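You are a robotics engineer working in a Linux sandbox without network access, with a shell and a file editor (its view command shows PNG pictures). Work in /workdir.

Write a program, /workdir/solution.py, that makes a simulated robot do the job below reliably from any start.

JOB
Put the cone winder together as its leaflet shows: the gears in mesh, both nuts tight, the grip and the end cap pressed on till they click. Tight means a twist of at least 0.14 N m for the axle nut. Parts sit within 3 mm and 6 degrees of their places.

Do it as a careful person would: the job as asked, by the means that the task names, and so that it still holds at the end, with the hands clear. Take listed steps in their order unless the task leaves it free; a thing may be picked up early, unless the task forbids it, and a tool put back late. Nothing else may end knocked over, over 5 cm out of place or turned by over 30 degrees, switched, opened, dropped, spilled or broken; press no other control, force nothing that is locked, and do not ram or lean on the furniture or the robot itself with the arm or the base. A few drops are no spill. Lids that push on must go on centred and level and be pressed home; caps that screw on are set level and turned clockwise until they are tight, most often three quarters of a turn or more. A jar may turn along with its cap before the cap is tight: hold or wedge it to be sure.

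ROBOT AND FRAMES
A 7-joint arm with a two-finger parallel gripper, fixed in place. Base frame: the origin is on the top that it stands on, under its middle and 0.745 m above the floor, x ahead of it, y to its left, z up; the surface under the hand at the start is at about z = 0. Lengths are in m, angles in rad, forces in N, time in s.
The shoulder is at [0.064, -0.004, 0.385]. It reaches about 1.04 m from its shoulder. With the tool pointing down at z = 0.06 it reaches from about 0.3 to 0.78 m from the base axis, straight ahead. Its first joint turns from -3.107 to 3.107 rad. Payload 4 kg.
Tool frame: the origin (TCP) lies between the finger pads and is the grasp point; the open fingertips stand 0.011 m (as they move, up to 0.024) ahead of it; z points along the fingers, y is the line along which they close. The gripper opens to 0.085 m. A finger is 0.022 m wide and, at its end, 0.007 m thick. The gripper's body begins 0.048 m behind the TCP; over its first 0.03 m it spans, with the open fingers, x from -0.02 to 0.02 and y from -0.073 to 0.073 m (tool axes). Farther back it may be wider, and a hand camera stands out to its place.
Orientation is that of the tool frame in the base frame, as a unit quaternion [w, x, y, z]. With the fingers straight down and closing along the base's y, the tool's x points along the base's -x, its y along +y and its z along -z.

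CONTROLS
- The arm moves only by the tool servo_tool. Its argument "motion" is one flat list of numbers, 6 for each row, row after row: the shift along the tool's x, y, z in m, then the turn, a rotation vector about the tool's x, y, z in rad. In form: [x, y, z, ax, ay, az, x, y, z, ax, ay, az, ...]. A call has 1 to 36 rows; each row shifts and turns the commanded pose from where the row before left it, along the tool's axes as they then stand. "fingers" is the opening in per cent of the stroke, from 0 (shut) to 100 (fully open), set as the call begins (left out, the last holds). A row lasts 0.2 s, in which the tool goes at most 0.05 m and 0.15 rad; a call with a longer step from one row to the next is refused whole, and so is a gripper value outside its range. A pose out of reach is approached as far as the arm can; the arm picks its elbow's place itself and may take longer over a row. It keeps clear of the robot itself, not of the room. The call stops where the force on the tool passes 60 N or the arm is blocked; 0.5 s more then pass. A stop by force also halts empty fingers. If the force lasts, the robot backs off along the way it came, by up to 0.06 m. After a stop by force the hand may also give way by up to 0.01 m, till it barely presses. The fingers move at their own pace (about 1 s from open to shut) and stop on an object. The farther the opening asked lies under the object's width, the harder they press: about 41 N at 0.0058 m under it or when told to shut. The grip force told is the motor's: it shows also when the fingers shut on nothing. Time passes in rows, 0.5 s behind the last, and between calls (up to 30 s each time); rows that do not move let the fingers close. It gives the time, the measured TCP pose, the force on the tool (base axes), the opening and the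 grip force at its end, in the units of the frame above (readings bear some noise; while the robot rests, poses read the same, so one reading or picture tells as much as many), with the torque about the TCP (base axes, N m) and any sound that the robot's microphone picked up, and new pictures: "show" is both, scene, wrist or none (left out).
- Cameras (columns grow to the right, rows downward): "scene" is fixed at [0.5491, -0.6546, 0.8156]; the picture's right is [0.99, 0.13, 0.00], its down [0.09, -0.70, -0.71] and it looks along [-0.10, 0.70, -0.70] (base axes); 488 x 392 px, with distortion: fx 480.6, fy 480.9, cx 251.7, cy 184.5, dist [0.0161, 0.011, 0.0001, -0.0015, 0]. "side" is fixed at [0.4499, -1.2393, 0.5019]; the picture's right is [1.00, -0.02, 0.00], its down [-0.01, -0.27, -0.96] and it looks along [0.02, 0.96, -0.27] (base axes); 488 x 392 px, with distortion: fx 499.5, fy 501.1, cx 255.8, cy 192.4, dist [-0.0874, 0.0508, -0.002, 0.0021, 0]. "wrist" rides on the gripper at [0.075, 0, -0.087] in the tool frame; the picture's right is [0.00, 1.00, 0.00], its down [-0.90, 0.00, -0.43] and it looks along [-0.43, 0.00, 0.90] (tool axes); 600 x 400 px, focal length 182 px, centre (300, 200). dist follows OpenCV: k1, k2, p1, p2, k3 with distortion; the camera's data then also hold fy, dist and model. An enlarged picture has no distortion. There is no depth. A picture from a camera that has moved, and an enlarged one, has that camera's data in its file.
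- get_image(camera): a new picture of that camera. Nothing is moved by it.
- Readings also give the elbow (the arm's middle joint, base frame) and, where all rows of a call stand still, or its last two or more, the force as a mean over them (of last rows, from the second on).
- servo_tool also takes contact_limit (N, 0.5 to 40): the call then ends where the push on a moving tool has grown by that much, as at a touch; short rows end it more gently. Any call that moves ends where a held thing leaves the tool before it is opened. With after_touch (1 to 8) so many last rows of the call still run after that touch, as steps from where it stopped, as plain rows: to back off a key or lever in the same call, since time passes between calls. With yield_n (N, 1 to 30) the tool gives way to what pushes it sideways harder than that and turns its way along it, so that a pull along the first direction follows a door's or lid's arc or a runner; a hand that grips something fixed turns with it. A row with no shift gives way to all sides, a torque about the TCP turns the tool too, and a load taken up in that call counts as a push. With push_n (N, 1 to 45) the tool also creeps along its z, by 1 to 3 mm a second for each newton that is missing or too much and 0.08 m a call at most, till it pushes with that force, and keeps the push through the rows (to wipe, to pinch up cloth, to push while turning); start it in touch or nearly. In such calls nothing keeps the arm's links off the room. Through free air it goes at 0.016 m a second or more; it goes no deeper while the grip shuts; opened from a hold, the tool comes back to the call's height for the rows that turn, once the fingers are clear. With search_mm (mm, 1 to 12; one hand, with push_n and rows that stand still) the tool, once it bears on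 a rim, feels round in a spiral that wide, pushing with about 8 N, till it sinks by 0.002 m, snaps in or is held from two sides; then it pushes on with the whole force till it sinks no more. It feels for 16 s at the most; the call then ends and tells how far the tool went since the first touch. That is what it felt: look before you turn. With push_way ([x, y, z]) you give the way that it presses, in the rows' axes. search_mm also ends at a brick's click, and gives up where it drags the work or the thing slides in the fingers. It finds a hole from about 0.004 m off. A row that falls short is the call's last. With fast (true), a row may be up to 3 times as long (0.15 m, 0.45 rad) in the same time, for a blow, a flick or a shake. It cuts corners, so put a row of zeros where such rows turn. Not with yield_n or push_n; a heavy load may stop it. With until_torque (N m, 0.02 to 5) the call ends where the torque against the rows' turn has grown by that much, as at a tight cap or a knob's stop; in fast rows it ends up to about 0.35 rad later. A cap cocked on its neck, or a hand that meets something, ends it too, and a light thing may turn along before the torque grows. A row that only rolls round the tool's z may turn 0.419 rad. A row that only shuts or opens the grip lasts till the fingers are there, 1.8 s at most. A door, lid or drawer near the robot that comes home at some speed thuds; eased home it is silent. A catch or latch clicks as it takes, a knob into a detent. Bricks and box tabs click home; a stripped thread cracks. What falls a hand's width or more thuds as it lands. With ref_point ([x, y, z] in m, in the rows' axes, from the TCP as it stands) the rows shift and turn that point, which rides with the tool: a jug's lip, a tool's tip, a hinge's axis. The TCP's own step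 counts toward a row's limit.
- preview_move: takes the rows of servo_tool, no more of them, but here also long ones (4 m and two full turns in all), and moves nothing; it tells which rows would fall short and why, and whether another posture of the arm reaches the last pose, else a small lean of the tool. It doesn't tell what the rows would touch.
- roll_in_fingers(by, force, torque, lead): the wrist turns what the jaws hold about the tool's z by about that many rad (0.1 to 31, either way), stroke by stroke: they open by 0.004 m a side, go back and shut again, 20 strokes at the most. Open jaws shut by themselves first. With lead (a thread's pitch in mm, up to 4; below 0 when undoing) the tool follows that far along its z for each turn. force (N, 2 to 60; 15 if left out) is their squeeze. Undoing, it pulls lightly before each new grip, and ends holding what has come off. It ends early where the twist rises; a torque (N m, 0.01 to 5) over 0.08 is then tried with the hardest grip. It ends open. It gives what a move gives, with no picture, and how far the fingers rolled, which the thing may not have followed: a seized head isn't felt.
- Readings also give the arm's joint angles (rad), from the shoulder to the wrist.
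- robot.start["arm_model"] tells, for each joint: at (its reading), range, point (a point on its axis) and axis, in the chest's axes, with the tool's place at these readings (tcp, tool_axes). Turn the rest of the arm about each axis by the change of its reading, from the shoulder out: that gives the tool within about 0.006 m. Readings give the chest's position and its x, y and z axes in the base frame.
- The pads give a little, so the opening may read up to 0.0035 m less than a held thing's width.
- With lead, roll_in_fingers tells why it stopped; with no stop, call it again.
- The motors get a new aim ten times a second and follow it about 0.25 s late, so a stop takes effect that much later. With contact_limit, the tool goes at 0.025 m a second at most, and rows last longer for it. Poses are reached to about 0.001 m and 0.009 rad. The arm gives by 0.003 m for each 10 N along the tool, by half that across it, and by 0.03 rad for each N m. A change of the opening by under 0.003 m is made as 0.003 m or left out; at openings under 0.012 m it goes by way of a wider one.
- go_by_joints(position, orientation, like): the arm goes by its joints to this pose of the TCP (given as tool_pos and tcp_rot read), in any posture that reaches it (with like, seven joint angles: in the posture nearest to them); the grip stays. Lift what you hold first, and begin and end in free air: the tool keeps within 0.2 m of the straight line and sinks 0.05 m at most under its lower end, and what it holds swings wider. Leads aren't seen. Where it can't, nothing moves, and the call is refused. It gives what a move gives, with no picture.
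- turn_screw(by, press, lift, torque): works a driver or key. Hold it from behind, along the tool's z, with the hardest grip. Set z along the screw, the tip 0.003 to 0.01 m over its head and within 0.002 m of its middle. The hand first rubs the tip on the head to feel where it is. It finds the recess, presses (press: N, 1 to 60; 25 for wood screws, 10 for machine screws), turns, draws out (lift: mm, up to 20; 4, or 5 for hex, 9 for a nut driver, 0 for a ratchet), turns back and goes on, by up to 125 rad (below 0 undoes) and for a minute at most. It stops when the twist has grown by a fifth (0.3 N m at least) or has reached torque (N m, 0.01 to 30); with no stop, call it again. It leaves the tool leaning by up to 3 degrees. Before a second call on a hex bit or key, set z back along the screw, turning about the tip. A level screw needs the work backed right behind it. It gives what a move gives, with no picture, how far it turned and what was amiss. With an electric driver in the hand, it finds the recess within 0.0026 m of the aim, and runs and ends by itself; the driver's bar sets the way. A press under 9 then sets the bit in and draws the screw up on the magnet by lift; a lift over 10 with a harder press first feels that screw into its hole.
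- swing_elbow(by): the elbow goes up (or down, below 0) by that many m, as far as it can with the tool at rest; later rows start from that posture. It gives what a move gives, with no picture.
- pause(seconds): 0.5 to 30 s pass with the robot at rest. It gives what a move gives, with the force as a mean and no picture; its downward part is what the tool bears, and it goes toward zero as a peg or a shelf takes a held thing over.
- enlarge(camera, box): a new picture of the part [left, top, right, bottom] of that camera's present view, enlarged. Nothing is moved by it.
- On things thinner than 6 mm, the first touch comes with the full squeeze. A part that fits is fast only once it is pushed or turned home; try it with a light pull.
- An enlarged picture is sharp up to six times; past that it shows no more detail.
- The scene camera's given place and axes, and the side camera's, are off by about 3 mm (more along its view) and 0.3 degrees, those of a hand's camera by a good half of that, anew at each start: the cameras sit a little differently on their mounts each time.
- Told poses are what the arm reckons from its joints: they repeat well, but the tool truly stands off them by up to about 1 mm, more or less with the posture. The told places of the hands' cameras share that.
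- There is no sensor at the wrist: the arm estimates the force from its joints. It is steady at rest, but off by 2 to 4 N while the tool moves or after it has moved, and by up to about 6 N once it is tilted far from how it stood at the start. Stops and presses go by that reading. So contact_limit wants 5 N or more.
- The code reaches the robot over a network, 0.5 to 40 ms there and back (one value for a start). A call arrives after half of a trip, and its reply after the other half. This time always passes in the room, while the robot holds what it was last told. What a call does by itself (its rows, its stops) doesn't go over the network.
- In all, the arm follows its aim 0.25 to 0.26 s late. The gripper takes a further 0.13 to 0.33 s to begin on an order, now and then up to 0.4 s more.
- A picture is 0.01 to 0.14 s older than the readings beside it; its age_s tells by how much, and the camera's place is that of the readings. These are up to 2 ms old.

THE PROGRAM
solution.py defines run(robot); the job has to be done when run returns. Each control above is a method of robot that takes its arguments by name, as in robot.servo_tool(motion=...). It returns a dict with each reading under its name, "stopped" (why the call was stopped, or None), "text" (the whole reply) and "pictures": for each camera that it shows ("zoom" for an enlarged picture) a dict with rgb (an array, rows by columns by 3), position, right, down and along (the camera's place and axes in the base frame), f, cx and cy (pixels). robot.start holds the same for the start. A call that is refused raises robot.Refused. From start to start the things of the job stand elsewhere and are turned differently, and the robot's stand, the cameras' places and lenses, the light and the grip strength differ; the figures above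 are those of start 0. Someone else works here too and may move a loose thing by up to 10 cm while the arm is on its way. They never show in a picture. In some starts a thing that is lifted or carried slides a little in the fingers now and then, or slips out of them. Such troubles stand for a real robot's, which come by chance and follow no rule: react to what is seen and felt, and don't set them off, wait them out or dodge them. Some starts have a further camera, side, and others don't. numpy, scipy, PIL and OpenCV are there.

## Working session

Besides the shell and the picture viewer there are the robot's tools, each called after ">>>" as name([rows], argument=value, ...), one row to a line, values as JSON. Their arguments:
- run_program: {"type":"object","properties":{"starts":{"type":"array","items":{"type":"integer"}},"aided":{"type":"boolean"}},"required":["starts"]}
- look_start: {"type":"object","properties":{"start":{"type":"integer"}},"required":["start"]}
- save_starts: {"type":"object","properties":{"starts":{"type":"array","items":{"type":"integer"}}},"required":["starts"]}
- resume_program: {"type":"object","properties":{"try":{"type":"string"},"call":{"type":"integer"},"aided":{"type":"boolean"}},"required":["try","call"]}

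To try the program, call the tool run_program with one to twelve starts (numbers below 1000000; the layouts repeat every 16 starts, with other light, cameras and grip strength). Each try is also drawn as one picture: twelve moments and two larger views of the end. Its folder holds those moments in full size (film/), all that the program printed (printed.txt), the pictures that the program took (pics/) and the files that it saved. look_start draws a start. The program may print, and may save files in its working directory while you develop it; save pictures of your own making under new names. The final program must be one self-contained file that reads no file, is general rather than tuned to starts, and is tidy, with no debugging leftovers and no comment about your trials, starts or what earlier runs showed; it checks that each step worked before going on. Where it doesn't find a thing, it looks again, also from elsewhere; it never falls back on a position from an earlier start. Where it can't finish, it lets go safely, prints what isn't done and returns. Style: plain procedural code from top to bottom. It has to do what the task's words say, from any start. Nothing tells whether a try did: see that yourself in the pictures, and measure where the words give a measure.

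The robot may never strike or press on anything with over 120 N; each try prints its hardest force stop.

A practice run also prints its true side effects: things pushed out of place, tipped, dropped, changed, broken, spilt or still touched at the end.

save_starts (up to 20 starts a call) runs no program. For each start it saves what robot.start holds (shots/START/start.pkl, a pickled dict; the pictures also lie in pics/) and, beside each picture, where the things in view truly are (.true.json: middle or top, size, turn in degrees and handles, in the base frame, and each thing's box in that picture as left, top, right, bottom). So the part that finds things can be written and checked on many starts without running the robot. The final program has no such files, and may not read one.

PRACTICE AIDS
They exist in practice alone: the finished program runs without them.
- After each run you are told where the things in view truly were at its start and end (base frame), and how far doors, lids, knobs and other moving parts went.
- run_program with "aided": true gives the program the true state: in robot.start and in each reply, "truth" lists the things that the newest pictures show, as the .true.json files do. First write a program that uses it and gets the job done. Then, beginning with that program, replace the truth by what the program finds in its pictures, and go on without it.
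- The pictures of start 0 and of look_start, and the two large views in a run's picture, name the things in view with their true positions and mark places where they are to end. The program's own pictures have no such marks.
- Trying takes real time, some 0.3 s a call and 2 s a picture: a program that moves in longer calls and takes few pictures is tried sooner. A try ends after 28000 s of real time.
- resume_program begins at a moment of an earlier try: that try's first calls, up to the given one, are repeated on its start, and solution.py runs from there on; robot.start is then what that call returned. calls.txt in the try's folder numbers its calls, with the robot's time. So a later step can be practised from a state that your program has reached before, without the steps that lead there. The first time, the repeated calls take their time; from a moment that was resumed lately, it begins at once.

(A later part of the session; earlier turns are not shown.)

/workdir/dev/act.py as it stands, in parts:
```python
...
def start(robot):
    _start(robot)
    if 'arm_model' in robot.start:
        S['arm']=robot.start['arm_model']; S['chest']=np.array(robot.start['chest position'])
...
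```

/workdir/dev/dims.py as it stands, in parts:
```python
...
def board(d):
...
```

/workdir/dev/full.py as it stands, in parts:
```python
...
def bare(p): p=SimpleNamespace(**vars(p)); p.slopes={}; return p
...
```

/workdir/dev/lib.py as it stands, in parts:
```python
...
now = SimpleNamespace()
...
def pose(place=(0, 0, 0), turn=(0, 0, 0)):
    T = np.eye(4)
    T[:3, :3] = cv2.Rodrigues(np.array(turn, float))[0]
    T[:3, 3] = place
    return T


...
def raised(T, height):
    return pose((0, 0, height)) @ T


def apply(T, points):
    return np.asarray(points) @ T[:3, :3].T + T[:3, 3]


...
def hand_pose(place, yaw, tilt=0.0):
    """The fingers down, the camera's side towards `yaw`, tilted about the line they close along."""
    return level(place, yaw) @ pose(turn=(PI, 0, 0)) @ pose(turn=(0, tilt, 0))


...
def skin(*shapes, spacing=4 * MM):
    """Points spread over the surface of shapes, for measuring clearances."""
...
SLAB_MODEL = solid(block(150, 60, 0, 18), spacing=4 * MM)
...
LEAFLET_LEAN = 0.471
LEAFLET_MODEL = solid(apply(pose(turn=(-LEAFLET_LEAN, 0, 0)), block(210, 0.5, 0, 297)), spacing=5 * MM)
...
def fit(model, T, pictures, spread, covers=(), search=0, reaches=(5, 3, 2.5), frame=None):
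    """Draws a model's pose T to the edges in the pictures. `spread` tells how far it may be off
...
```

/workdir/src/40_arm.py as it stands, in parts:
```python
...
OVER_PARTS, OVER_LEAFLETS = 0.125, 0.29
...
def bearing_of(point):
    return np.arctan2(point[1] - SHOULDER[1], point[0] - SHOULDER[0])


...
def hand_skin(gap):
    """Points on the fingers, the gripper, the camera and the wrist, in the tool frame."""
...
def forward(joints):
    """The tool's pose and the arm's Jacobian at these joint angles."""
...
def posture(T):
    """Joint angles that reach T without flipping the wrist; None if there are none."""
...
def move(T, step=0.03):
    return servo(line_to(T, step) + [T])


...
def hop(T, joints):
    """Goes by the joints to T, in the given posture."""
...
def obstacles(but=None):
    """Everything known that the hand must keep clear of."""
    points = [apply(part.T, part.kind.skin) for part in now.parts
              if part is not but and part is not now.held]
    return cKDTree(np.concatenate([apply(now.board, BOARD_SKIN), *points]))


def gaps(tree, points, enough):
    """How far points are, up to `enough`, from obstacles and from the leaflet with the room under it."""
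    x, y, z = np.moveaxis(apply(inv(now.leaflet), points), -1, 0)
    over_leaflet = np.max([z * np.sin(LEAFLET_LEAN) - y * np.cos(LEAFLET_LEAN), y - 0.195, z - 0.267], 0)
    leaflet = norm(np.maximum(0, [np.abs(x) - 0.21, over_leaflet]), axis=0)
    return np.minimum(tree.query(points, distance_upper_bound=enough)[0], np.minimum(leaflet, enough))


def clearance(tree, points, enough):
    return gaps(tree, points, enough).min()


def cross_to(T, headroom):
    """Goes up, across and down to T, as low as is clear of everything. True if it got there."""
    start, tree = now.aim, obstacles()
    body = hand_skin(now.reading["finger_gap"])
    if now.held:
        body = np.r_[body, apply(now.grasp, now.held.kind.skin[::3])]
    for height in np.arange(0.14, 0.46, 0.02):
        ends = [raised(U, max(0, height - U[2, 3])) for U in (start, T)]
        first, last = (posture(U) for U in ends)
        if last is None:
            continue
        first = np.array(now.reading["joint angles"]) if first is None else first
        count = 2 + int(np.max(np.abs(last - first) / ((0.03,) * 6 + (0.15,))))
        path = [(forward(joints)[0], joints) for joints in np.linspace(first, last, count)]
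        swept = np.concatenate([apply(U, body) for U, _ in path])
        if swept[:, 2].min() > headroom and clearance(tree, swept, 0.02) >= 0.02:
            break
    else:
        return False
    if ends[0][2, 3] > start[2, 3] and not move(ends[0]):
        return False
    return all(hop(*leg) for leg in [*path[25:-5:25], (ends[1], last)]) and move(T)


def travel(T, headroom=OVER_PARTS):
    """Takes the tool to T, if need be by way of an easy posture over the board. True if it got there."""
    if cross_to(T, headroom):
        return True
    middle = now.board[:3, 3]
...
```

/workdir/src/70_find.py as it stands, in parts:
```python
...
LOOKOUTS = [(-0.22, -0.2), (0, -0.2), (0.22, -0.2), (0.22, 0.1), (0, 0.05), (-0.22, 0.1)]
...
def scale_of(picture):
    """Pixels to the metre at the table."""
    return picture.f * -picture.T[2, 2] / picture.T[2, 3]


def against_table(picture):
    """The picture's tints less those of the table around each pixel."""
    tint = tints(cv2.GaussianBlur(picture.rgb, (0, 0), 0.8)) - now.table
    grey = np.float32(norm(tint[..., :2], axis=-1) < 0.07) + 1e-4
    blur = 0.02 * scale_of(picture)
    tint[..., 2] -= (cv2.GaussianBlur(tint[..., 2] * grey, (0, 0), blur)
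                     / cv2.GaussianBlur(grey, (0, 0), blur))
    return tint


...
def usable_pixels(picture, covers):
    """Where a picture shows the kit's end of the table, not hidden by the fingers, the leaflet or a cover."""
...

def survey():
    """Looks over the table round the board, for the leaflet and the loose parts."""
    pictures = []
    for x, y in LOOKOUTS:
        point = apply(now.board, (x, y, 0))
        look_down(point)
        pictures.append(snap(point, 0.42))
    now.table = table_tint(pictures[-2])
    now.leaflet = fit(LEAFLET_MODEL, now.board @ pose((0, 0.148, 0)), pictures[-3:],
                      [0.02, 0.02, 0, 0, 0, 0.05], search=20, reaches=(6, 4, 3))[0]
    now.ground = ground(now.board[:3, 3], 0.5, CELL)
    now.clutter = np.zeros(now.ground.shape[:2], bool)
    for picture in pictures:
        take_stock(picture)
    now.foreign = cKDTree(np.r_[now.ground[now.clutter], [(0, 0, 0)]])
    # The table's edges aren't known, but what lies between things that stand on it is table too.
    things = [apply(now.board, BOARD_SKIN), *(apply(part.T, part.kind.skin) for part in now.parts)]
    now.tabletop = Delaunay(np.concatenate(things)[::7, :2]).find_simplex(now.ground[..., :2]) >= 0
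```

```bash
cd /workdir && cat src/80_handle.py src/85_fit.py src/90_run.py
```

```text
# ---------------------------------------------------------------- picking up and setting down

OPEN_BY, PAD = 0.014, 0.011  # how much wider than a part the fingers open; half a pad's width
TILTS = (0, -0.25, 0.25, -0.4, 0.4, -0.55, 0.55, -0.7, 0.7, 0.85, 1.0)
ALL_ROUND = np.radians(np.arange(0, 360, 6))


def has_fallen(part):
    return lean_of(part.T) > 0.7


def top_grasp(kind, T, yaw, tilt=0.0):
    """The hand's pose for holding a part from its top. A tilted hand takes a low part near the
    lower corner of its pads."""
    corner = np.clip(0.02 * tilt, -0.006, 0.006) * (kind.height - kind.reach < 0.012)
    height = kind.reach + (PAD - abs(corner)) * abs(np.sin(tilt)) * (kind.reach < 0.016)
    return T @ hand_pose((0, 0, height), yaw, tilt) @ pose((corner, 0, -fingertip(kind.width)))


def top_yaws(kind, tilt):
    """The fingers close on flats of the crank gear's hub, beside its pin, and beside the guide's eye."""
    if kind is CRANK:
        return np.radians([-36, 0, 36, 144, 180, 216])
    if kind is GUIDE:
        return np.radians([90, 270] if abs(tilt) < 0.5 else [0, 90, 180, 270])
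    return ALL_ROUND


def fallen_grasp(part, yaw, tilt):
    """The hand's pose for holding a fallen part by its waist."""
    corner = np.clip(0.005 * tilt, -0.003, 0.003)
    x, y, z = apply(part.T, (0, 0, part.kind.waist))
    z = max(z - 0.006, lowest(part) + 0.0025 + (PAD - abs(corner)) * abs(np.sin(tilt)))
    return hand_pose((x, y, z), yaw, tilt) @ pose((corner, 0, -fingertip(part.width)))


def width_between_pads(part, G):
    x, y, z = apply(inv(G) @ part.T, part.kind.model.points).T
    between = (np.abs(x) < PAD) & (z > -0.012) & (z < fingertip(part.width))
    return np.ptp(y[between]) if has_fallen(part) and between.any() else part.width


def way_down(part, grasp):
    """How the hand best puts down a part that it holds so: upright if it can, else on its side, else
    as it is. Gives a cost, and the hand's pose with the part over the origin."""
    kind, choices = part.kind, []
    body = hand_skin(part.width + OPEN_BY)
    square = spun(grasp, np.arctan2(-grasp[1, 0], grasp[1, 1]))
    for lean in (0, PI / 2, -PI / 2, PI) if abs(grasp[1, 2]) < 0.7 else ():
        choices.append((abs(lean), pose(turn=(0, lean, 0)) @ inv(square)))
    for cost, G in choices + [(4, hand_pose((0, 0, 0), 0))]:
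        G = pose(-apply(G @ grasp, kind.middle)) @ G
        foot, finger = apply(G @ grasp, kind.skin)[:, 2].min(), apply(G, body)[:, 2].min() - 0.002
        if cost == 4 or (foot - finger < 0.008 and -0.9 < np.arctan2(G[2, 0], -G[2, 2]) < 1.3):
            return cost, raised(G, -min(foot, finger))


def over(G, kind):
    """The hand's pose above G from where it looks before it goes down."""
    return raised(G, max(0.15 - G[2, 3], kind.height - kind.reach + 0.03))


def ranked(hands, part, worth=lambda G: 0.0):
    """Those of the hand's poses that it can reach and has room in, the best first. Poses like one
    that has failed before come last."""
    tree = obstacles(but=None if has_fallen(part) else part)
    body, found = hand_skin(part.width + OPEN_BY), []
    clutter = now.ground[now.clutter]
    clutter = cKDTree(np.concatenate([np.zeros((1, 3)), *(clutter + (0, 0, z) for z in (0.01, 0.03, 0.05))]))
    for G in hands:
        if roughly_in_reach(G) and roughly_in_reach(raised(G, max(0, 0.19 - G[2, 3]))):
            points = apply(G, body)
            room = clearance(tree, points, 0.02)
            if room > 0.002 and points[:, 2].min() > 0.001:
                joints = rough_posture(G)
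                near_base, stretched = max(0.0, joints[3] - 2.1), max(0.0, 0.75 - joints[3])
                failures = sum(apart(G, F) < 0.02 and norm(turn_of(G @ inv(F))) < 0.3 for F in now.failed)
                merit = (50 * room + 500 * min(room, 0.006) + 60 * clearance(clutter, points, 0.02)
                         - (0.15 + 3 * near_base) * abs(joints[6]) - 4 * (near_base + stretched + failures))
                found.append((merit + worth(G), G))
    return [G for _, G in sorted(found, key=lambda choice: -choice[0])]


def grasps(part, seats):
    """The ways to take a loose part, the best first. A standing part is best taken straight down and
    so that it can be seated, a fallen one so that it can be stood up."""
    kind, T = part.kind, part.T
    if has_fallen(part):
        along = np.arctan2(T[1, 2], T[0, 2])
        yaws = ALL_ROUND if lean_of(T) > 2.9 else (along, along + PI)
        hands = [fallen_grasp(part, yaw, tilt) for tilt in TILTS for yaw in yaws]
        askew = [fallen_grasp(part, yaw, 0) for yaw in along + ALL_ROUND if kind.size < 0.05]
        hands += [G for G in askew if width_between_pads(part, G) < part.width + OPEN_BY - 0.004]
    else:
        hands = [top_grasp(kind, T, yaw, tilt) for tilt in TILTS for yaw in top_yaws(kind, tilt)]
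    hands += [G @ pose((aside, 0, 0)) for G in hands if G[2, 2] < -0.99 for aside in (-0.006, 0.006)]
    tree, body = obstacles(but=part), hand_skin(part.width + OPEN_BY)

    def worth(G):
        grasp = inv(G) @ T
        tilt, aside = PI - lean_of(grasp), abs(apply(grasp, (0, 0, kind.waist))[0])
        if has_fallen(part):
            return -4 * way_down(part, grasp)[0] - 10 * abs(grasp[1, 2]) - (PI - lean_of(G)) - 100 * aside
        if tilt > 0.1:
            return -2 - 3 * tilt
        if len(seats) > 2:
            return -300 * aside
        return -300 * aside + max((200 * clearance(tree, apply(H, body), 0.008) if roughly_in_reach(H) else -1.0
                                   for H in (seat @ inv(grasp) for seat in seats)), default=0.0)

    return ranked([G for G in hands if abs(G[2, 1]) < 0.27 and part.width < 0.07], part, worth)


def go_over(hands, kind):
    """Goes above the first of the hand's poses that the arm can get down to, and returns it."""
    tried = []
    for G in hands:
        if len(tried) < 6 and all(norm(turn_of(G @ inv(H))) > 0.14 or apart(G, H) > 0.03 for H in tried):
            tried.append(G)
            if travel(over(G, kind)) and would_reach(G):
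                return G
    return None


def measure_loose(part):
    """Measures a loose part closely, with all around it. False if it isn't where it was."""
    kind, spin = part.kind, 0.1 * (part.kind.repeats > 0)
    take_stock(snap(part.T[:3, 3], 0.26))
    if part.on_table:
        there = [other for other in loose_parts(kind) if apart(other.T, part.T) < 0.012]
        if not there:
            return False
        now.parts = [part if other is there[0] else other for other in now.parts]
        part.T, spread = there[0].T, [0.003, 0.003, 0, 0, 0, spin]
    else:
        spread = [0.002, 0.002, 0, 0, 0, spin * (not has_fallen(part))]
    picture, covers = close_up(part), near_covers(part.T[:3, 3], part)
    T = best_of(kind.model, spins(kind, part.T) if part.on_table else [part.T], picture, 16, covers)[0]
    part.T, score, _ = fit(kind.model, T, [picture], spread, covers)
    if kind is CRANK:
        part.T = by_crank_pin(part.T, picture)
    if kind is COLLAR and part.on_table and fit(NUT.model, T, [picture], spread, covers)[1] > score:
        part.kind, part.width = NUT, NUT.width  # a nut that shines looks white
    elif score < 0.5 * kind.shows:
        mislay(part)
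    return score > 0.5 * kind.shows and part.kind is kind


def pick_up(part, seats=()):
    """Takes a loose part. True if it is in the fingers."""
    kind = part.kind
    set_fingers(part.width + OPEN_BY)
    hands = grasps(part, seats)
    if not (hands and travel(over(hands[0], kind)) or look_down(part.T[:3, 3])):
        return False
    G = go_over(grasps(part, seats), kind) if measure_loose(part) else None
    if G is None:
        return False
    if move(raised(G, kind.height - kind.reach + 0.012)) and (feel_to(G, 10) or feel_to(G, 6)):
        width, may_turn = width_between_pads(part, G), has_fallen(part) and kind is not CONE
        set_fingers(0 if may_turn else width - kind.squeeze)
        if holds() and (may_turn or abs(now.reading["finger_gap"] - width) < 0.004):
            now.held, now.grasp = part, inv(tool()) @ part.T
            now.grasp[1, 3] -= apply(now.grasp, kind.middle)[1]
            part.on_table, part.width = False, width
            measure_held(slid=may_turn)
            move(raised(now.aim, 0.05), 0.015)
            return True
        set_fingers(part.width + OPEN_BY)
        mislay(part)
    now.failed.append(G)
    move(over(G, kind))
    return False


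def measure_held(slid=True):
    """Measures how the part sits in the fingers, in which it may have slid or swung. True if it shows well."""
    part, kind = now.held, now.held.kind
    part.T = tool() @ now.grasp
    picture = close_up(part)
    pads = tool() @ pose(apply(now.grasp, (0, 0, kind.waist)))
    tapered = kind in (GRIP, SPINDLE, CONE)
    spread = [0.001 - 0.0008 * slid, 0.001, 0.003 * slid, 0.03 if tapered else 0.003, 0.03, 0.03 * (kind.repeats > 0)]

    def likeliest(poses):
        return max(poses, key=lambda T: best_shift(picture, outline(kind.model, T, picture), 6)[0])

    def swung(T, turn):
        return pads @ pose(turn=turn) @ inv(pads) @ T

    def in_step(T):
        return likeliest(spins(kind, T)) if kind.repeats > 2 else T

    T, score, _ = fit(kind.model, in_step(part.T), [picture], spread, search=12, frame=pads)
    if slid:
        U = in_step(likeliest([raised(part.T, -slide) for slide in np.arange(-0.004, 0.02, 0.002)]))
        U = likeliest([swung(U, (0, pitch, 0)) for pitch in np.arange(-0.48, 0.5, 0.06)])
        U = likeliest([swung(U, (roll * tapered, 0, 0)) for roll in np.arange(-0.16, 0.17, 0.04)])
        U, other_score, _ = fit(kind.model, U, [picture], spread, search=12, frame=pads)
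        T, score = (U, other_score) if other_score > score + 0.05 else (T, score)
    part.score = score
    if score > 0.5 * kind.shows:
        part.T, now.grasp = T, inv(tool()) @ T
    return score > 0.5 * kind.shows


def let_go():
    """Opens the fingers and takes them up, clear of the part."""
    part, now.held = now.held, None
    set_fingers(part.width + OPEN_BY - 0.002)
    move(over(now.aim, part.kind))


def free_spots(kind):
    """Bare places on the table, well in reach and with room round them, each with its merit."""
    distance = norm((now.ground - SHOULDER)[..., :2], axis=-1)
    room = cv2.distanceTransform(np.uint8(~now.clutter), cv2.DIST_L2, 5) * CELL
    room = np.minimum(room, gaps(obstacles(), now.ground + (0, 0, 0.01), 0.2)) - kind.radius
    merit = 40 * np.minimum(room, 0.07) - 15 * np.abs(distance - 0.49) - 100 * ~(now.tabletop & (room > 0.012))
    spots = []
    while len(spots) < 14 and merit.max() > -50:
        cell = np.unravel_index(np.argmax(merit), merit.shape)
        spots.append((now.ground[cell], merit[cell]))
        merit[norm(now.ground - now.ground[cell], axis=-1) < 0.05] = -100
    return spots


def set_down():
    """Puts the held part on a free spot of the table, upright if the hand can turn so far."""
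    part, kind = now.held, now.held.kind
    measure_held()
    for _ in range(4):
        spots, down = free_spots(kind), way_down(part, now.grasp)[1]

        def spot_of(G):
            return min(spots, key=lambda spot: norm(spot[0] - apply(G @ now.grasp, kind.middle)))

        hands = [level(spot, yaw) @ down for spot, _ in spots for yaw in ALL_ROUND[::2]]
        G = go_over(ranked(hands, part, lambda G: spot_of(G)[1] - 2 * abs(rough_posture(G)[6])), kind)
        if G is None:
            continue
        spot = spot_of(G)[0]
        take_stock(snap(spot, 0.26))
        measure_held()
        G = level(spot, yaw_of(G) - yaw_of(way_down(part, now.grasp)[1])) @ way_down(part, now.grasp)[1]
        if clearance(obstacles(), apply(G @ now.grasp, kind.skin), 0.02) > 0.01 and would_reach(G):
            move(raised(G, 0.025))
            feel_to(raised(G, -0.002), 6)
            let_go()
            mislay(part)
            return
        now.failed.append(G)
    raise RuntimeError(f"there is no room to put the {kind.name} down")


def make_room(part):
    """Moves the nearest loose part away from one that the hand can't get at."""
    others = [other for other in now.parts if other is not part and not other.fitted]
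    other = min(others, key=lambda other: apart(other.T, part.T), default=None)
    if other and apart(other.T, part.T) < other.kind.radius + 0.08 and pick_up(other):
        set_down()


# ---------------------------------------------------------------- fitting parts to their pins

def on_board(at, height, yaw=0.0):
    return now.board @ level(np.r_[at, height] * MM, yaw)


def seats_for(step):
    """The poses in which a step's part may end. A gear's teeth fall between those of the gear before it."""
    kind, seat = step.kind, on_board(step.pin, step.seat)
    if kind is CRANK:
        return [seat]
    if kind is GUIDE:
        return [seat, spun(seat, PI)]
    if kind is IDLER or kind is SPINDLE:
        gear_before = of_kind(step.after)[0]
        turn = PI + (PI - step.after.repeats * yaw_of(inv(now.board) @ gear_before.T)) / kind.repeats
        return [spun(seat, turn + tooth * 2 * PI / kind.repeats) for tooth in range(kind.repeats)]
    if kind is GRIP:
        seat = level(apply(of_kind(CRANK)[0].T, np.r_[step.pin, 0] * MM) * (1, 1, 0) + (0, 0, step.seat * MM))
    return [spun(seat, yaw) for yaw in ALL_ROUND]


def above_seat(part, step):
    """How far a part stands above its seat; infinite if it is not on its pin."""
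    seat = seats_for(step)[0]
    return (part.T - seat)[2, 3] if apart(part.T, seat) < 0.005 and lean_of(part.T) < 0.15 else np.inf


def pin_shift(step, top):
    """How far the top of a step's pin stands from where it is thought to be."""
    base = of_kind(step.after)[0] if step.kind in (GRIP, CONE) else None
    model = PIN_ON_CRANK_MODEL if step.kind is GRIP else base.kind.model if base else BOARD_MODEL
    T, picture = base.T if base else now.board, snap(top - (0, 0, 0.008), 0.06)
    seen, score, _ = fit(model, T, [picture], [0.001, 0.001, 0.0002], near_covers(top, base), search=8)
    return pose((seen - T)[:3, 3] * (score > 0.3))


def stand_back(G):
    """A pose behind G from which the camera sees past the held part, as low as is clear."""
    kind, tree = now.held.kind, obstacles()
    body = np.r_[hand_skin(kind.width), apply(now.grasp, kind.skin)]
    way = [G @ pose((-back, 0, 0)) for back in np.linspace(0, kind.radius + 0.02, 5)]
    swept = np.concatenate([apply(U, body) for U in way])
    clear = (lift for lift in np.arange(0, 0.1, 0.01) if clearance(tree, swept + (0, 0, lift), 0.008) >= 0.008)
    return raised(way[-1], next(clear, 0.1))


def find_mesh(seat):
    """While a gear's teeth stand on its neighbour's, lifts it, turns it a little and tries again."""
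    for step in (1, -1, 2, -2, 3, -3, 4, -4, 0):
        if not 0.003 < (now.held.T - seat)[2, 3] < 0.0145:
            return
        move(raised(now.aim, (seat - now.held.T)[2, 3] + 0.015), 0.005)
        G = spun(seat, step * 2 * PI / now.held.kind.repeats / 9) @ inv(now.grasp)
        move(raised(G, 0.015))
        feel_to(G, 6)


def lower_on(step):
    """Carries the held part to its pin and lowers it. True if it came down to its seat; if not,
    it is drawn off the pin again."""
    part, kind = now.held, now.held.kind
    hands = ranked([seat @ inv(now.grasp) for seat in seats_for(step)], part)
    if not hands:
        return False
    seat = hands[0] @ now.grasp
    clear = (step.top - step.seat) * MM
    back = stand_back(raised(hands[0], clear + 0.012))
    if not travel(raised(back, max(0.0, OVER_PARTS - (back @ now.grasp)[2, 3]))):
        return False
    take_stock(snap(seat[:3, 3], 0.26))
    move(stand_back(raised(hands[0], clear + 0.012)))
    seat = pin_shift(step, raised(seat, clear)[:3, 3]) @ seat
    if not measure_held() or lean_of(now.grasp) < PI - 0.2:
        return False
    G, meshes = seat @ inv(now.grasp), kind is IDLER or kind is SPINDLE
    move(raised(G, max(now.aim[2, 3] - G[2, 3], clear + 0.008)))
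    move(raised(G, clear + 0.003), 0.015)
    feel_to(G)
    if (part.T - seat)[2, 3] > kind.proud + 0.002:
        measure_held()
    if (part.T - seat)[2, 3] > (0.0135 if meshes else kind.proud + 0.002):
        servo([now.aim] * 2, push_n=10, search_mm=3)
    if meshes:
        find_mesh(seat)
    if (part.T - seat)[2, 3] < kind.proud + 0.004:
        return True
    move(raised(now.aim, max(0.0, step.top * MM + 0.015 - part.T[2, 3])), 0.01)
    return False


def measure_on_pin(part, seat):
    """Measures a part that is thought to be at a seat. True if it shows well there."""
    kind = part.kind
    part.T = level(seat[:3, 3], yaw_of(part.T))
    picture = close_up(part)
    covers = [(BOARD_MODEL, now.board), *near_covers(seat[:3, 3], part)]
    T = level(seat[:3, 3], yaw_of(best_of(kind.model, spins(kind, part.T), picture, 6, covers)[0]))
    spread = [0.0005, 0.0005, 0.003, 0, 0, 0.05 * (kind.repeats > 0)]
    T, score, _ = fit(kind.model, T, [picture], spread, covers, search=10)
    part.score = score
    if score > 0.5 * kind.shows:
        part.T = by_crank_pin(T, picture) if kind is CRANK else T
    return score > 0.5 * kind.shows


def measure_gear(kind):
    """Measures how a fitted gear is turned."""
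    step = next(step for step in STEPS if step.kind is kind)
    measure_on_pin(of_kind(kind)[0], on_board(step.pin, step.seat))


def check(part, step, proud=0.0):
    """Looks at a part that has been left on its pin. If it doesn't show there, it has to be looked for."""
    if part.kind is GRIP:
        measure_gear(CRANK)
    part.merit = 3.0
    if not measure_on_pin(part, raised(seats_for(step)[0], proud)):
        mislay(part)


def put_on(part, step):
    """Takes a loose part to its pin and leaves it there. A part that can't go there as it is held
    is put down, to be taken afresh. False if the hand could not get hold of it."""
    if step.after in (CRANK, IDLER):
        gear_top = raised(of_kind(step.after)[0].T, 0.13)[:3, 3]
        travel(hand_pose(gear_top, bearing_of(gear_top)))
        measure_gear(step.after)
    if not pick_up(part, seats_for(step)):
        return False
    if lean_of(now.grasp) > PI - 0.1 and lower_on(step):
        let_go()
        check(part, step, part.kind.proud)
    else:
        set_down()
    return True


def press_till_click(part, seat):
    """Presses on top of a part with the shut fingertips, harder and harder. True once it has clicked."""
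    top = raised(seat, part.kind.height)[:3, 3]
    set_fingers(0)
    G = go_over(ranked([hand_pose(top, yaw) @ pose((0, 0, -fingertip(0))) for yaw in ALL_ROUND], part), part.kind)
    if G is not None:
        move(raised(G, 0.012))
        feel_to(raised(G, -0.002), 6)
        for depth in np.arange(0.003, 0.0125, 0.0015):
            if not now.clicked and now.reading["wrist_force"][2] < 34:
                move(raised(G, -depth))
        move(raised(G, 0.05), 0.015)
    set_fingers(part.width + OPEN_BY)
    return now.clicked


def tighten(nut, seat):
    """Runs a nut down its thread with the fingers. True when it bears the full twist."""
    T, tight = raised(seat, np.clip((nut.T - seat)[2, 3], 0, NUT.proud)), False
    set_fingers(NUT.width + OPEN_BY)
    G = go_over(ranked([top_grasp(NUT, T, yaw) for yaw in ALL_ROUND], nut), NUT)
    if G is None:
        return False
    if move(raised(G, 0.02)) and feel_to(G):
        for _ in range(5):
            if not tight:
                note(now.robot.roll_in_fingers(by=25, force=15, torque=0.25, lead=1))
                now.aim, tight = tool(), "torque asked for" in (now.reading["stopped"] or "")
        set_fingers(NUT.width + OPEN_BY - 0.002)
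    move(over(now.aim, NUT))
    return tight


def install(step):
    """Carries out one step, looking each time at how far it has got: the part is put on its pin,
    made fast if it has to be, and seen to sit at its seat."""
    kind, fast, misses = step.kind, not step.kind.proud, 0
    now.clicked = False
    for _ in range(24):
        part = find(kind)
        height = above_seat(part, step)
        try:
            if fast and abs(height) < 0.0035:
                part.fitted = True
                return
            if kind.proud and height < kind.proud + 0.004:
                fast = (tighten if kind is NUT else press_till_click)(part, seats_for(step)[0])
                check(part, step)
            elif not put_on(part, step):
                misses += 1
                if misses % 3 == 0:
                    make_room(part)
        except Slipped:
            move(raised(now.aim, 0.03))
    raise RuntimeError(f"the {kind.name} could not be fitted")


# ---------------------------------------------------------------- the job

def step_of(name, kind, pin, seat, top, after=None):
    """A step of the leaflet: a part goes over a pin whose `top` is so many mm high, down to its `seat`.
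    Its place depends on the part that it comes `after`."""
    return SimpleNamespace(name=name, kind=kind, pin=pin, seat=seat, top=top, after=after)


STEPS = [
    step_of("collar on axle 1", COLLAR, AXLE_1, 18, 64.3),
    step_of("collar on axle 2", COLLAR, AXLE_2, 18, 64.3),
    step_of("collar on axle 3", COLLAR, AXLE_3, 18, 66.8),
    step_of("crank gear", CRANK, AXLE_1, 28, 64.3),
    step_of("idler gear", IDLER, AXLE_2, 28, 64.3, after=CRANK),
    step_of("nut on axle 1", NUT, AXLE_1, 52.5, 64.3),
    step_of("nut on axle 2", NUT, AXLE_2, 52.5, 64.3),
    step_of("grip", GRIP, CRANK_PIN, 40, 64, after=CRANK),
    step_of("spindle", SPINDLE, AXLE_3, 28, 66.8, after=IDLER),
    step_of("roller", ROLLER, ROLLER_PIN, 18, 51.7),
    step_of("end cap", CAP, ROLLER_PIN, 43.7, 51.7),
    step_of("yarn guide", GUIDE, DOWELS, 18, 30.5),
    step_of("cone", CONE, AXLE_3, 47.7, 127.2, after=SPINDLE),
]


def withdraw():
    """Puts down whatever the hand still holds, and takes it up, clear of everything."""
    try:
        if now.held:
            set_down()
    except (Slipped, RuntimeError):
        if now.held:
            feel_to(raised(now.aim, -lowest(now.held)), 6)
            let_go()
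    move(raised(now.aim, max(0.0, 0.25 - now.aim[2, 3])))


def begin(robot):
    now.robot, now.reading = robot, robot.start
    now.aim, now.held, now.clicked = tool(), None, False
    now.parts, now.mislaid, now.failed = [], [], []
    now.board = now.leaflet = pose((0, 0, -1))  # out of the way until they are found
    now.mount = inv(tool()) @ picture_from(robot.start["pictures"]["wrist"]).T


def run(robot):
    begin(robot)
    to_do = list(STEPS)
    try:
        now.board = find_board()
        survey()
        while to_do:
            install(to_do[0])
            to_do.pop(0)
        print("The cone winder is put together.")
    except (RuntimeError, robot.Refused) as trouble:
        print(f"Stopped: {trouble}. Not done: {', '.join(step.name for step in to_do)}.")
    withdraw()
```

```bash
cd /workdir && cat build.py dev/full.py dev/inject.py l.sh st.py; ls runs dev dev/bench; cat /tmp/t8.py /tmp/t6.py /tmp/t9.py
```

```text
"""python3 build.py final | dev NAME : builds /workdir/dev/lib.py from src and writes solution.py"""
import glob,sys,re
s=''.join(open(f).read() for f in sorted(glob.glob('/workdir/src/*.py')))
s=s.rstrip('\n')+'\n'
open('/workdir/dev/lib.py','w').write(s)
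if len(sys.argv)>1 and sys.argv[1]=='final': open('/workdir/solution.py','w').write(s)
elif len(sys.argv)>2: open('/workdir/solution.py','w').write(f"import sys; sys.path.insert(0,'/workdir/dev')\nfrom {sys.argv[2]} import run\n")
from wrap import *
import lib,functools,traceback
def f3(v,k=1e3,n=1): return np.round(np.asarray(v)*k,n).tolist()
def brief(v):
    if isinstance(v,SimpleNamespace): return getattr(v,'name',None) or (v.kind.name if hasattr(v,'kind') else 'pic')
    if isinstance(v,np.ndarray) and v.shape==(4,4): return f"T{f3(v[:3,3])} yaw {np.degrees(yaw_of(v)):.1f} lean {np.degrees(lean_of(v)):.1f}"
    if isinstance(v,np.ndarray): return f3(v)
    if isinstance(v,list): return f"[{len(v)}]"
    if isinstance(v,tuple): return tuple(brief(u) for u in v)
    if isinstance(v,(float,np.floating)): return round(float(v),4)
    return v
def truths(kind): return [t for t in (now.robot.truth or []) if NAMES.get(t['name']) is kind]
def true_of(part):
    c=truths(part.kind)
    if not c: return ''
    m=apply(part.T,(0,0,part.kind.height/2)); t=min(c,key=lambda t:norm(t['centre']-m))
    return f"TRUE-d {f3(t['centre']-m)} yaw {t['yaw']} tilt {t['tilt']}"
last=[None]; QUIET=False
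def traced(name,after=None):
    fn=getattr(lib,name)
    def w(*a,**k):
        b=(now.grasp.copy() if now.held else None,now.held,len(now.parts)); t=time.process_time()
        r=fn(*a,**k)
        log('##',now.robot.n,round(now.reading['clock']),name,*[brief(v) for v in a],'->',brief(r),*(after(a,r,b) if after else ()))
        return r
    setattr(lib,name,w)
_snap=lib.snap
def snap(*a): last[0]=_snap(*a); return last[0]
lib.snap=snap
def bare(p): p=SimpleNamespace(**vars(p)); p.slopes={}; return p
def state(): return dict(board=now.board,leaflet=now.leaflet,table=now.table,parts=[(p.kind.name,p.T,p.fitted,p.on_table) for p in now.parts],truth=now.robot.truth)
def shown(part,extra=None):
    n=dump(draw(last[0],[(part.kind.model,part.T,())]))
    pickle.dump((part.kind.name,part.T,bare(last[0]),now.held is part,part.fitted,now.board,extra),open(f'dbg_{n:03d}.pkl','wb')); return 'dbg',n
def a_held(a,r,b):
    p=now.held; return 'score',round(p.score,2),'grasp',f3(now.grasp[:3,3]),'d',f3((now.grasp-b[0])[:3,3]),f3(turn_of(now.grasp@inv(b[0])),57.3),true_of(p),*shown(p,(b[0],p.width))
def a_lies(a,r,b):
    kind,pics,mid=a; p=part_of(kind,r[0],r[1],False)
    n=dump(np.hstack([draw(q,[(kind.model,r[0],())])[:,100:500] for q in pics]))
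    pickle.dump((kind.name,[bare(q) for q in pics],mid,state()),open(f'lie_{n:03d}.pkl','wb'))
    return 'low',f3(lowest(p)),true_of(p),'dbg',n
_note=lib.note
def note(reading):
    p=now.held
    try: _note(reading)
    except Slipped:
        log('## LOST',now.robot.n,p.kind.name,brief(tool()),'board',f3(apply(inv(now.board),tool()[:3,3]))); QUIET or print('LOST',now.robot.n,p.kind.name,f3(tool()[2,3]))
        raise
lib.note=note
traced('find_board'); traced('survey',lambda a,r,b:[p.kind.name[:4] for p in now.parts]); traced('find',lambda a,r,b:(brief(r.T),)); traced('go_over'); traced('pick_up'); traced('set_down'); traced('pin_shift')
traced('lower_on',lambda a,r,b:('left',f3(b[1].T[2,3]-a[0].seat*MM))); traced('tighten'); traced('press_till_click'); traced('mislay'); traced('make_room'); traced('how_it_lies',a_lies)
traced('inspect',lambda a,r,b:('added' if len(now.parts)>b[2] else 'no',))
traced('measure_loose',lambda a,r,b:(brief(a[0].T),true_of(a[0]),*shown(a[0])))
traced('measure_held',a_held)
traced('measure_on_pin',lambda a,r,b:('score',round(a[0].score,2),f3((a[0].T-a[1])[:3,3]),round(np.degrees(yaw_of(inv(now.board)@a[0].T)),1),true_of(a[0]),*shown(a[0])))
def run(robot):
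    t=time.time()
    try: lib.run(Logged(robot))
    except Exception: print(traceback.format_exc()[-900:])
    print('calls',now.robot.n,'sim',now.reading['clock'],'real',round(time.time()-t))
from full import *
import full
S=SimpleNamespace(armed=False,rng=None,step=None,n=0)
P_DROP=.6
_install=lib.install
def install(step):
    S.armed=S.rng.random()<P_DROP; S.step=step; n=now.robot.n; was=S.armed
    try: _install(step)
    finally: log('## STEP',0,'done',step.name,was,now.robot.n-n)
    if was: print(step.kind.name[:5],now.robot.n-n,end='; ')
lib.install=install
_hop=lib.hop
def hop(T,joints):
    if S.armed and now.held and now.held.kind is S.step.kind:
        S.armed=False; f=0 if S.rng.random()<.5 else S.rng.random()
        if f:
            q=np.array(now.reading['joint angles'])*(1-f)+f*joints; _hop(forward(q)[0],q)
        kind=now.held.kind; at=now.held.T[:3,3].copy(); gap=now.reading['finger_gap']
        try: servo([now.aim]*3,fingers=(gap+.012)/.085*100)
        finally:
            now.robot.get_image(camera='scene'); t=min(truths(kind),key=lambda t:norm((t['centre']-at)[:2]),default=None)
            log('## DROPPED',kind.name,f3(apply(inv(now.board),at),n=0),'to',t and (f3(apply(inv(now.board),t['centre']),n=0),t['tilt']))
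    return _hop(T,joints)
lib.hop=hop
full.QUIET=True
def run(robot):
    S.rng=np.random.default_rng(int(robot.start['pictures']['scene']['rgb'].sum())); full.run(robot)
d=$(ls -d runs/$1*/ | tail -1); [ -n "$2" ] && d=$(ls -d runs/$1*_start$2/ | tail -1); grep '^##' $d/log.txt | cut -c4-${3:-210}
import sys,glob,re
for f in sorted(glob.glob(f'runs/{sys.argv[1]}*/log.txt')):
    L=open(f).read().split('\n'); out=[]; kind=''
    for l in L:
        if l.startswith('## '):
            w=l.split()
            m=re.search(r'find (.*?) ->',l)
            if m and w[3]=='find': kind=m.group(1)[:6]
            if 'LOST' in l: out.append(f'{w[2]}:LOST')
            elif 'RESULT' in l or 'DROPPED' in l: out.append('\n  '+l[3:150].replace('.0',''))
            elif 'STEP' in l: pass
            elif w[3]=='how_it_lies':
                m=re.search(r"lean (\S+)', (\S+)\) low (\S+) ?(TRUE-d \[.*\])?.*?(tilt \d+)? dbg (\d+)",l); out.append(f'{w[1]}:lies({w[4]}) lean {m.group(1)} m {float(m.group(2)):.2f} {(m.group(4) or "")[7:]} {m.group(5)} #{m.group(6)}')
            elif w[3] in('set_down','make_room'): out.append(f'{w[1]}:{w[3]}')
            elif w[3]=='inspect' and l.endswith('no'): out.append(f'{w[1]}:inspect({w[4]})=no')
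            elif '-> False' in l or ('-> None' in l and w[3]=='go_over'): out.append(f'{w[1]}:{w[3]}({kind})=F')
            m=re.search(r'measure_held.* -> True score (\S+).* d \[(.*?)\] \[(.*?)\]',l)
            if m:
                d=eval(m.group(2)); r=eval(m.group(3))
                if max(map(abs,d))>1.6 or max(map(abs,r[:2]))>2.5 or abs(r[2])>4 or float(m.group(1))<.4: out.append(f'{w[1]}:held({kind}) {m.group(1)} {d} {r}')
        elif 'search_mm' in l: out.append(f'{l.split()[0]}:search({kind})')
        elif 'REFUSED' in l: out.append(l[:120])
        elif 'stopped' in l and 'contact_limit' not in l and 'roll_in' not in l and 'held thing left' not in l: out.append(l.split()[0]+':'+l[l.index('stopped'):][:45])
    print(f.split('/')[1],'; '.join(out[:int(sys.argv[2]) if len(sys.argv)>2 else 14]))
dev:
__pycache__
act.py
ba0.py
bench
cal0.pkl
collect.py
core.py
dims.pkl
dims.py
dims2.py
dims3.py
drops.py
e1.py
e2.py
e3.py
e4.py
e5.py
full.py
inject.py
lib.py
lib0.py
s1.pkl
s2.pkl
s3.pkl
s4.pkl
s5.pkl
s6.pkl
state.pkl
sv.py
util.py
vis0.py
wrap.py

dev/bench:
t2.py
t4.py
t5.py

runs:
002_start0
003_start1
004_start0
005_start0
006_start0
007_start7
008_start7
009_start7
010_start7
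011_start7
012_start9
013_start9
014_start10
015_start10
016_start10
017_start10
018_start10
019_start10
020_start10
021_start0
022_start16
022_start17
023_start18
023_start19
023_start20
023_start21
023_start22
023_start23
023_start24
023_start30
024_start10
025_start10
026_start0
026_start14
026_start5
026_start9
027_start1
027_start11
027_start2
027_start3
027_start4
027_start6
027_start7
027_start8
028_start112
028_start115
028_start116
028_start117
028_start120
028_start123
028_start124
028_start125
028_start127
029_start132
029_start136
029_start140
029_start141
030_start144
030_start145
030_start146
030_start147
031_start148
031_start149
031_start150
031_start152
031_start156
031_start157
import sys; sys.path.insert(0,'/tmp')
from t5 import *
import json
def png(f):
    j=json.load(open(f[:-4]+'.json')); j['rgb']=np.array(Image.open(f).convert('RGB')); p=picture_from(j); p.eye=p.T.copy(); return p
if __name__=='__main__':
  for f in sorted(glob.glob('/workdir/runs/03[01]*')):
    for l in sorted(glob.glob(f+'/lie_*.pkl')):
        st=pickle.load(open(l,'rb'))[3]; tr=[t for t in st['truth'] or [] if t['name']=='cone winder leaflet']
        if tr: break
    z=sorted(glob.glob(f+'/pics/0*_zoom.png')); pics=[png(q) for q in z[13:16]]
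    out=[]
    for x in (-.016,-.008,0,.008,.016):
        T,s,_=fit(LEAFLET_MODEL,st['leaflet']@pose((x,0,0)),pics,[.01,.005,0,0,0,.02],reaches=(5,3))
        out.append(f"{apply(inv(T),tr[0]['centre'])[0]*1e3:.0f}:{s:.2f}")
    print(f[-3:],out)
import sys; sys.path.insert(0,'/tmp')
from t5 import *
kind,pics,mid,t=setup('/workdir/runs/031_start152/lie_152.pkl')
cap=of_kind(CAP)[0]; tree=obstacles(but=cap); body=hand_skin(cap.width+float(sys.argv[1]))
for roll in (0,.15,.25):
  for tilt in TILTS:
    res=[]
    for yaw in ALL_ROUND:
        G=top_grasp(CAP,cap.T,yaw,tilt); G=pose(cap.T[:3,3]+(0,0,.006+abs(roll)*.02))@pose(turn=G[:3,0]*roll)@pose(-cap.T[:3,3]-(0,0,.006))@G
        if roughly_in_reach(G):
            P=apply(G,body); g=gaps(tree,P,.02); res.append((round(g.min()*1e3,1),int((g<.002).sum()),round(np.degrees(wrap(yaw+yaw_of(cap.T)-bearing_of(cap.T[:3,3])))),roughly_in_reach(raised(G,max(0,.19-G[2,3]))),np.round(body[np.argmin(g)]*1e3).tolist(),round(P[:,2].min()*1e3,1)))
    res.sort(key=lambda r:(-r[0],r[1]))
    res=[r for r in res if r[3] and r[0]>.5]
    if res: print(roll,tilt,len(res),[(float(r[0]),r[2],r[4]) for r in res[:2]])
import sys; sys.path.insert(0,'/tmp')
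from t5 import *
import collections
D=collections.defaultdict(list)
for d in sorted(sum([glob.glob(f'/workdir/runs/{a}*') for a in sys.argv[1:]],[])):
    for l in open(d+'/log.txt'):
        m=re.search(r'## (\d+) \d+ measure_held.*?(True|False) score (\S+).*TRUE-d \[(.*?)\] yaw \S+ tilt (\S+) dbg (\d+)',l)
        if not m: continue
        name,T,pic,*_=pickle.load(open(f'{d}/dbg_{int(m.group(6)):03d}.pkl','rb'))
        lean=np.degrees(lean_of(T)); tilt=float(m.group(5)); e=min(abs(lean-tilt),abs(180-lean-tilt) if name in('collar','roller') else 999); dd=np.array(eval(m.group(4)))
        D[name].append((e,norm(dd[:2]),abs(dd[2]),f'{d[-12:-9]}_{d[-3:]}#{m.group(6)} {lean:.0f}/{tilt:.0f} {dd.tolist()} s{m.group(3)}'))
for k,v in D.items():
    bad=[x[3] for x in v if x[0]>3 or x[1]>2.5 or x[2]>2.5]
    print(k,len(v),len(bad),bad[:7])
```

```bash
cd /workdir && python3 - <<'EOF'
import re
def sub(f,a,b):
    s=open(f).read(); assert s.count(a)==1,(f,a[:60],s.count(a)); open(f,'w').write(s.replace(a,b))
s=open('src/40_arm.py').read()
i=s.index('def gaps(')
s=s[:i]+'''def gaps(tree, points, enough):
    """How far points are, up to `enough`, from obstacles, from the leaflet with the room under it,
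    and from the wall behind it."""
    x, y, z = np.moveaxis(apply(inv(now.leaflet), points), -1, 0)
    over_leaflet = np.maximum(z * np.sin(LEAFLET_LEAN) - y * np.cos(LEAFLET_LEAN), z - 0.267)
    leaflet = norm(np.maximum(0, [np.abs(x) - 0.21, over_leaflet]), axis=0)
    things = tree.query(points, distance_upper_bound=enough)[0]
    return np.clip(np.min([things, leaflet, 0.195 - y], 0), 0, enough)


def clearance(tree, points, enough):
    return gaps(tree, points, enough).min()


def route(start, joints, T, headroom):
    """The lowest way from over one pose to over another that is clear of everything, as poses with
    their joint angles. Where the arm can lift no higher, the way may be as tight as its start."""
    tree, body = obstacles(), hand_skin(now.reading["finger_gap"])
    if now.held:
        body = np.r_[body, apply(now.grasp, now.held.kind.skin[::3])]

    def margins(path):
        swept = np.concatenate([apply(U, body) for U, _ in path])
        return np.array([swept[:, 2].min() - headroom, clearance(tree, swept, 0.02) - 0.02])

    first = start, np.array(joints)
    for height in np.arange(0.14, 0.46, 0.02):
        ends = [raised(U, max(0, height - U[2, 3])) for U in (start, T)]
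        lifted, last = ((U, posture(U)) for U in ends)
        first = first if lifted[1] is None else lifted
        if last[1] is not None:
            count = 2 + int(np.max(np.abs(last[1] - first[1]) / ((0.03,) * 6 + (0.15,))))
            between = [(forward(q)[0], q) for q in np.linspace(first[1], last[1], count)[1:-1]]
            slack = 0 if first is lifted else np.clip(0.002 - margins([first]), 0, (0.1, 0.016))
            if np.all(margins([first, *between, last]) + slack >= 0):
                return [first, *between, last]
    return None


def follow(path, T):
    """Goes up, along a route and down to T. True if it got there."""
    if path[0][0][2, 3] > now.aim[2, 3] and not move(path[0][0]):
        return False
    return all(hop(*stop) for stop in [*path[25:-5:25], path[-1]]) and move(T)


def travel(T, headroom=OVER_PARTS):
    """Takes the tool to T, if need be by way of an easy posture over the board. True if it got there."""
    path = route(now.aim, now.reading["joint angles"], T, headroom)
    if path:
        return follow(path, T)
    via = hand_pose(now.board[:3, 3] + (0, 0, 0.25), bearing_of(now.board[:3, 3]))
    there = route(now.aim, now.reading["joint angles"], via, OVER_PARTS)
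    onward = there and route(via, there[-1][1], T, headroom)
    return bool(onward) and follow(there, via) and follow(onward, T)
'''
open('src/40_arm.py','w').write(s)
sub('src/90_run.py','now.board = now.leaflet = pose((0, 0, -1))','now.board = now.leaflet = pose((0, 10, 0))')
sub('src/70_find.py','''    grey = np.float32(norm(tint[..., :2], axis=-1) < 0.07) + 1e-4
    blur = 0.02 * scale_of(picture)
    tint[..., 2] -= (cv2.GaussianBlur(tint[..., 2] * grey, (0, 0), blur)
                     / cv2.GaussianBlur(grey, (0, 0), blur))
    return tint
''','''    bare = (norm(tint[..., :2], axis=-1) < 0.07) & usable_pixels(picture, [(SLAB_MODEL, now.board)])
    if bare.mean() > 0.1:
        tint[..., 2] -= np.median(tint[bare, 2])
    light, weight = (cv2.GaussianBlur(np.float32(image), (0, 0), 0.02 * scale_of(picture))
                     for image in (tint[..., 2] * bare, bare))
    tint[..., 2] -= light / np.maximum(weight, 0.3)
    return tint
''')
sub('src/70_find.py','''    pictures = []
    for x, y in LOOKOUTS:''','''    now.leaflet, pictures = now.board @ pose((0, 0.148, 0)), []
    for x, y in LOOKOUTS:''')
sub('src/70_find.py','''    now.leaflet = fit(LEAFLET_MODEL, now.board @ pose((0, 0.148, 0)), pictures[-3:],
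                      [0.02, 0.02, 0, 0, 0, 0.05], search=20, reaches=(6, 4, 3))[0]
''','''    now.leaflet = measure_leaflet(pictures[-3:])
''')
sub('src/70_find.py','''def survey():''','''def measure_leaflet(pictures):
    """The leaflet's pose. Its printed frame looks like its edge, so several places are tried."""
    T = fit(LEAFLET_MODEL, now.leaflet, pictures, [0.02, 0.02, 0, 0, 0, 0.05], search=20, reaches=(6, 4, 3))[0]
    fits = (fit(LEAFLET_MODEL, T @ pose((x, 0, 0)), pictures, [0.01, 0.005, 0, 0, 0, 0.02], reaches=(5, 3))
            for x in np.linspace(-0.016, 0.016, 5))
    return max(fits, key=lambda found: found[1])[0]


def survey():''')
EOF
python3 build.py dev inject; cat /tmp/t5.py /tmp/t2.py dev/wrap.py; python3 st.py 031_start157 60
```

```text
import sys; sys.path.insert(0,'/tmp')
from t2 import *
st=pickle.load(open(sorted(glob.glob('/workdir/shots/*/start.pkl'))[0],'rb'))
now.robot=SimpleNamespace(start=st); now.failed=[]
def setup(f):
    kind,pics,mid,t=load(f)
    now.ground=ground(now.board[:3,3],.5,CELL); now.clutter=np.zeros(now.ground.shape[:2],bool)
    return kind,pics,mid,t
if __name__=='__main__':
    kind,pics,mid,t=setup(sys.argv[1])
    T,m=lib.how_it_lies(kind,pics,mid); p=part_of(kind,T,m,False); now.parts.append(p)
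    print(np.round(inv(now.leaflet)@T,3),lowest(p),len(lib.grasps(p,())))
    Image.fromarray(np.hstack([draw(q,[(kind.model,T,()),(LEAFLET_MODEL,now.leaflet,())]) for q in pics])).save('/tmp/m.png')
import sys,glob,re,pickle,time
sys.path.insert(0,'/workdir/dev')
from wrap import *
import lib
K={k.name:k for k in KINDS}
def load(f):
    name,pics,mid,st=pickle.load(open(f,'rb'))
    now.board,now.leaflet,now.table=st['board'],st['leaflet'],st['table']; now.held=None
    now.parts=[]
    for n,T,fitted,on in st['parts']:
        p=part_of(K[n],T,1,on); p.fitted=fitted; now.parts.append(p)
    tr=[t for t in st['truth'] or [] if NAMES.get(t['name']) is K[name]]
    t=min(tr,key=lambda t:norm(t['centre']-mid),default=None)
    return K[name],pics,mid,t
if __name__=='__main__':
  for f in sorted(sum([glob.glob(a) for a in sys.argv[1:]],[])):
    kind,pics,mid,t=load(f); t0=time.time()
    T,m=lib.how_it_lies(kind,pics,mid)
    print(f[-24:],kind.name,'lean %.1f m %.2f'%(np.degrees(lean_of(T)),m),t and (np.round((t['centre']-apply(T,(0,0,kind.height/2)))*1e3,1),t['tilt']),'%.1fs'%(time.time()-t0))
import numpy as np, pickle, time, cv2, lib
from lib import *
from PIL import Image
NAMES={'white spacer collar':COLLAR,'large crank gear':CRANK,'dark idler gear':IDLER,'geared spindle':SPINDLE,'empty green card cone':CONE,'yarn guide':GUIDE,'blue tension roller':ROLLER,'axle nut':NUT,'red crank grip':GRIP,'black end cap':CAP}
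def log(*a):
    with open('log.txt','a') as f: print(*a,file=f)
class Logged:
    def __init__(s,robot): s.r=robot; s.start=robot.start; s.Refused=robot.Refused; s.n=0; s.truth=robot.start.get('truth'); s.all=list(s.truth or [])
    def __getattr__(s,name):
        def call(**kw):
            show={k:(v if k not in('motion','position','orientation','like','box') else len(v)//6 if k=='motion' else '') for k,v in kw.items() if k not in('position','orientation','like','box')}
            try: r=getattr(s.r,name)(**kw)
            except s.Refused as e: log('REFUSED',name,show,e); raise
            s.n+=1
            if r.get('truth') is not None: s.truth=r['truth']
            skip=('chest','elbow','joints','tcp_rot','mean force','moment')
            log(s.n,name,show,'' if name in('enlarge','get_image') else ' | '.join(l for l in r['text'].split('\n') if not l.startswith(skip)).replace('wrist_force','F').replace('finger_','').replace('gripper_force','grip').replace('joint angles','q').replace('tool_pos','p').replace('clock','t'))
            return r
        return call
def draw(pic,items,k=1):
    im=cv2.resize(pic.rgb,None,fx=k,fy=k,interpolation=cv2.INTER_CUBIC)
    for model,T,covers in items:
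        for u in outline(model,T,pic,covers).uv: cv2.circle(im,tuple(int(round(v)) for v in ((u+.5)*k-.5)*8),5,(255,0,255),-1,cv2.LINE_AA,3)
    return im
count=[0]
def dump(im):
    count[0]+=1; Image.fromarray(im).save(f"dbg_{count[0]:03d}.jpg",quality=90); return count[0]
031_start157 87:LOST; 
  DROPPED collar [-49, 12, 133] to ([-49, 13, 23], 0); REFUSED go_by_joints {} it found no way there; nothing moved; REFUSED go_by_joints {} it found no way there; nothing moved; REFUSED go_by_joints {} it found no way there; nothing moved; 104:lies(collar) lean 99.9 m 0.62 [274.8, -62.2, 1.4] tilt 0 #7; 104:inspect(collar)=no; 120:inspect(collar)=no; 132:inspect(collar)=no; 143:lies(collar) lean 93.3 m 0.65 [-202.4, -32.7, 11.7] tilt 0 #8; 143:inspect(collar)=no; 160:lies(collar) lean 101.2 m 0.85 [-257.1, -144.9, 15.1] tilt 0 #9; 160:inspect(collar)=no; 177:inspect(collar)=no; REFUSED go_by_joints {} it found no way there; nothing moved; REFUSED go_by_joints {} it found no way there; nothing moved; 188:lies(collar) lean 93.3 m 0.62 [308.2, -63.2, -32.4] tilt 0 #10; 188:inspect(collar)=no; 196:lies(collar) lean 95.2 m 0.59 [199.0, 101.3, -24.3] tilt 0 #11; 196:inspect(collar)=no; 204:lies(collar) lean 93.0 m 0.55 [190.4, 99.3, -38.3] tilt 0 #12; 204:inspect(collar)=no; 220:inspect(collar)=no; REFUSED go_by_joints {} it found no way there; nothing moved; REFUSED go_by_joints {} it found no way there; nothing moved; REFUSED go_by_joints {} it found no way there; nothing moved; REFUSED go_by_joints {} it found no way there; nothing moved; 263:inspect(collar)=no; REFUSED go_by_joints {} it found no way there; nothing moved; REFUSED go_by_joints {} it found no way there; nothing moved; REFUSED go_by_joints {} it found no way there; nothing moved; 275:lies(collar) lean 92.2 m 0.56 [299.9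, -62.3, 0.7] tilt 0 #17; 275:inspect(collar)=no; REFUSED go_by_joints {} it found no way there; nothing moved; REFUSED go_by_joints {} it found no way there; nothing moved; REFUSED go_by_joints {} it found no way there; nothing moved; 286:lies(collar) lean 97.8 m 0.67 [300.4, -61.8, 2.5] tilt 0 #18; 286:inspect(collar)=no; 301:lies(collar) lean 94.7 m 0.68 [-160.2, -45.7, 12.2] tilt 0 #19; 301:inspect(collar)=no; 315:lies(collar) lean 100.0 m 0.57 [-282.0, -20.3, 27.2] tilt 0 #20; 315:inspect(collar)=no; 329:inspect(collar)=no; 343:lies(collar) lean 94.4 m 0.60 [-159.5, -47.0, 17.4] tilt 0 #21; 343:inspect(collar)=no; 355:lies(collar) lean 97.4 m 0.45 [187.4, 99.1, -42.9] tilt 0 #22; 355:inspect(collar)=no; 363:lies(collar) lean 91.6 m 0.58 [192.0, 99.6, -34.9] tilt 0 #23; 363:inspect(collar)=no; 371:lies(collar) lean 94.2 m 0.63 [199.4, 100.8, -29.1] tilt 0 #24; 371:inspect(collar)=no; 383:lies(collar) lean 80.2 m 0.60 [191.6, 101.1, -29.9] tilt 0 #25; 383:inspect(collar)=no; 396:inspect(collar)=no; 408:inspect(collar)=no; 422:lies(collar) lean 96.8 m 0.65 [-160.9, 51.6, 7.5] tilt 0 #26; 422:inspect(collar)=no; 433:lies(collar) lean 93.8 m 0.64 [-161.5, -43.7, 5.7] tilt 0 #27; 433:inspect(collar)=no; 444:lies(collar) lean 88.8 m 0.44 [-135.1, -58.3, -11.3] tilt 0 #28
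```

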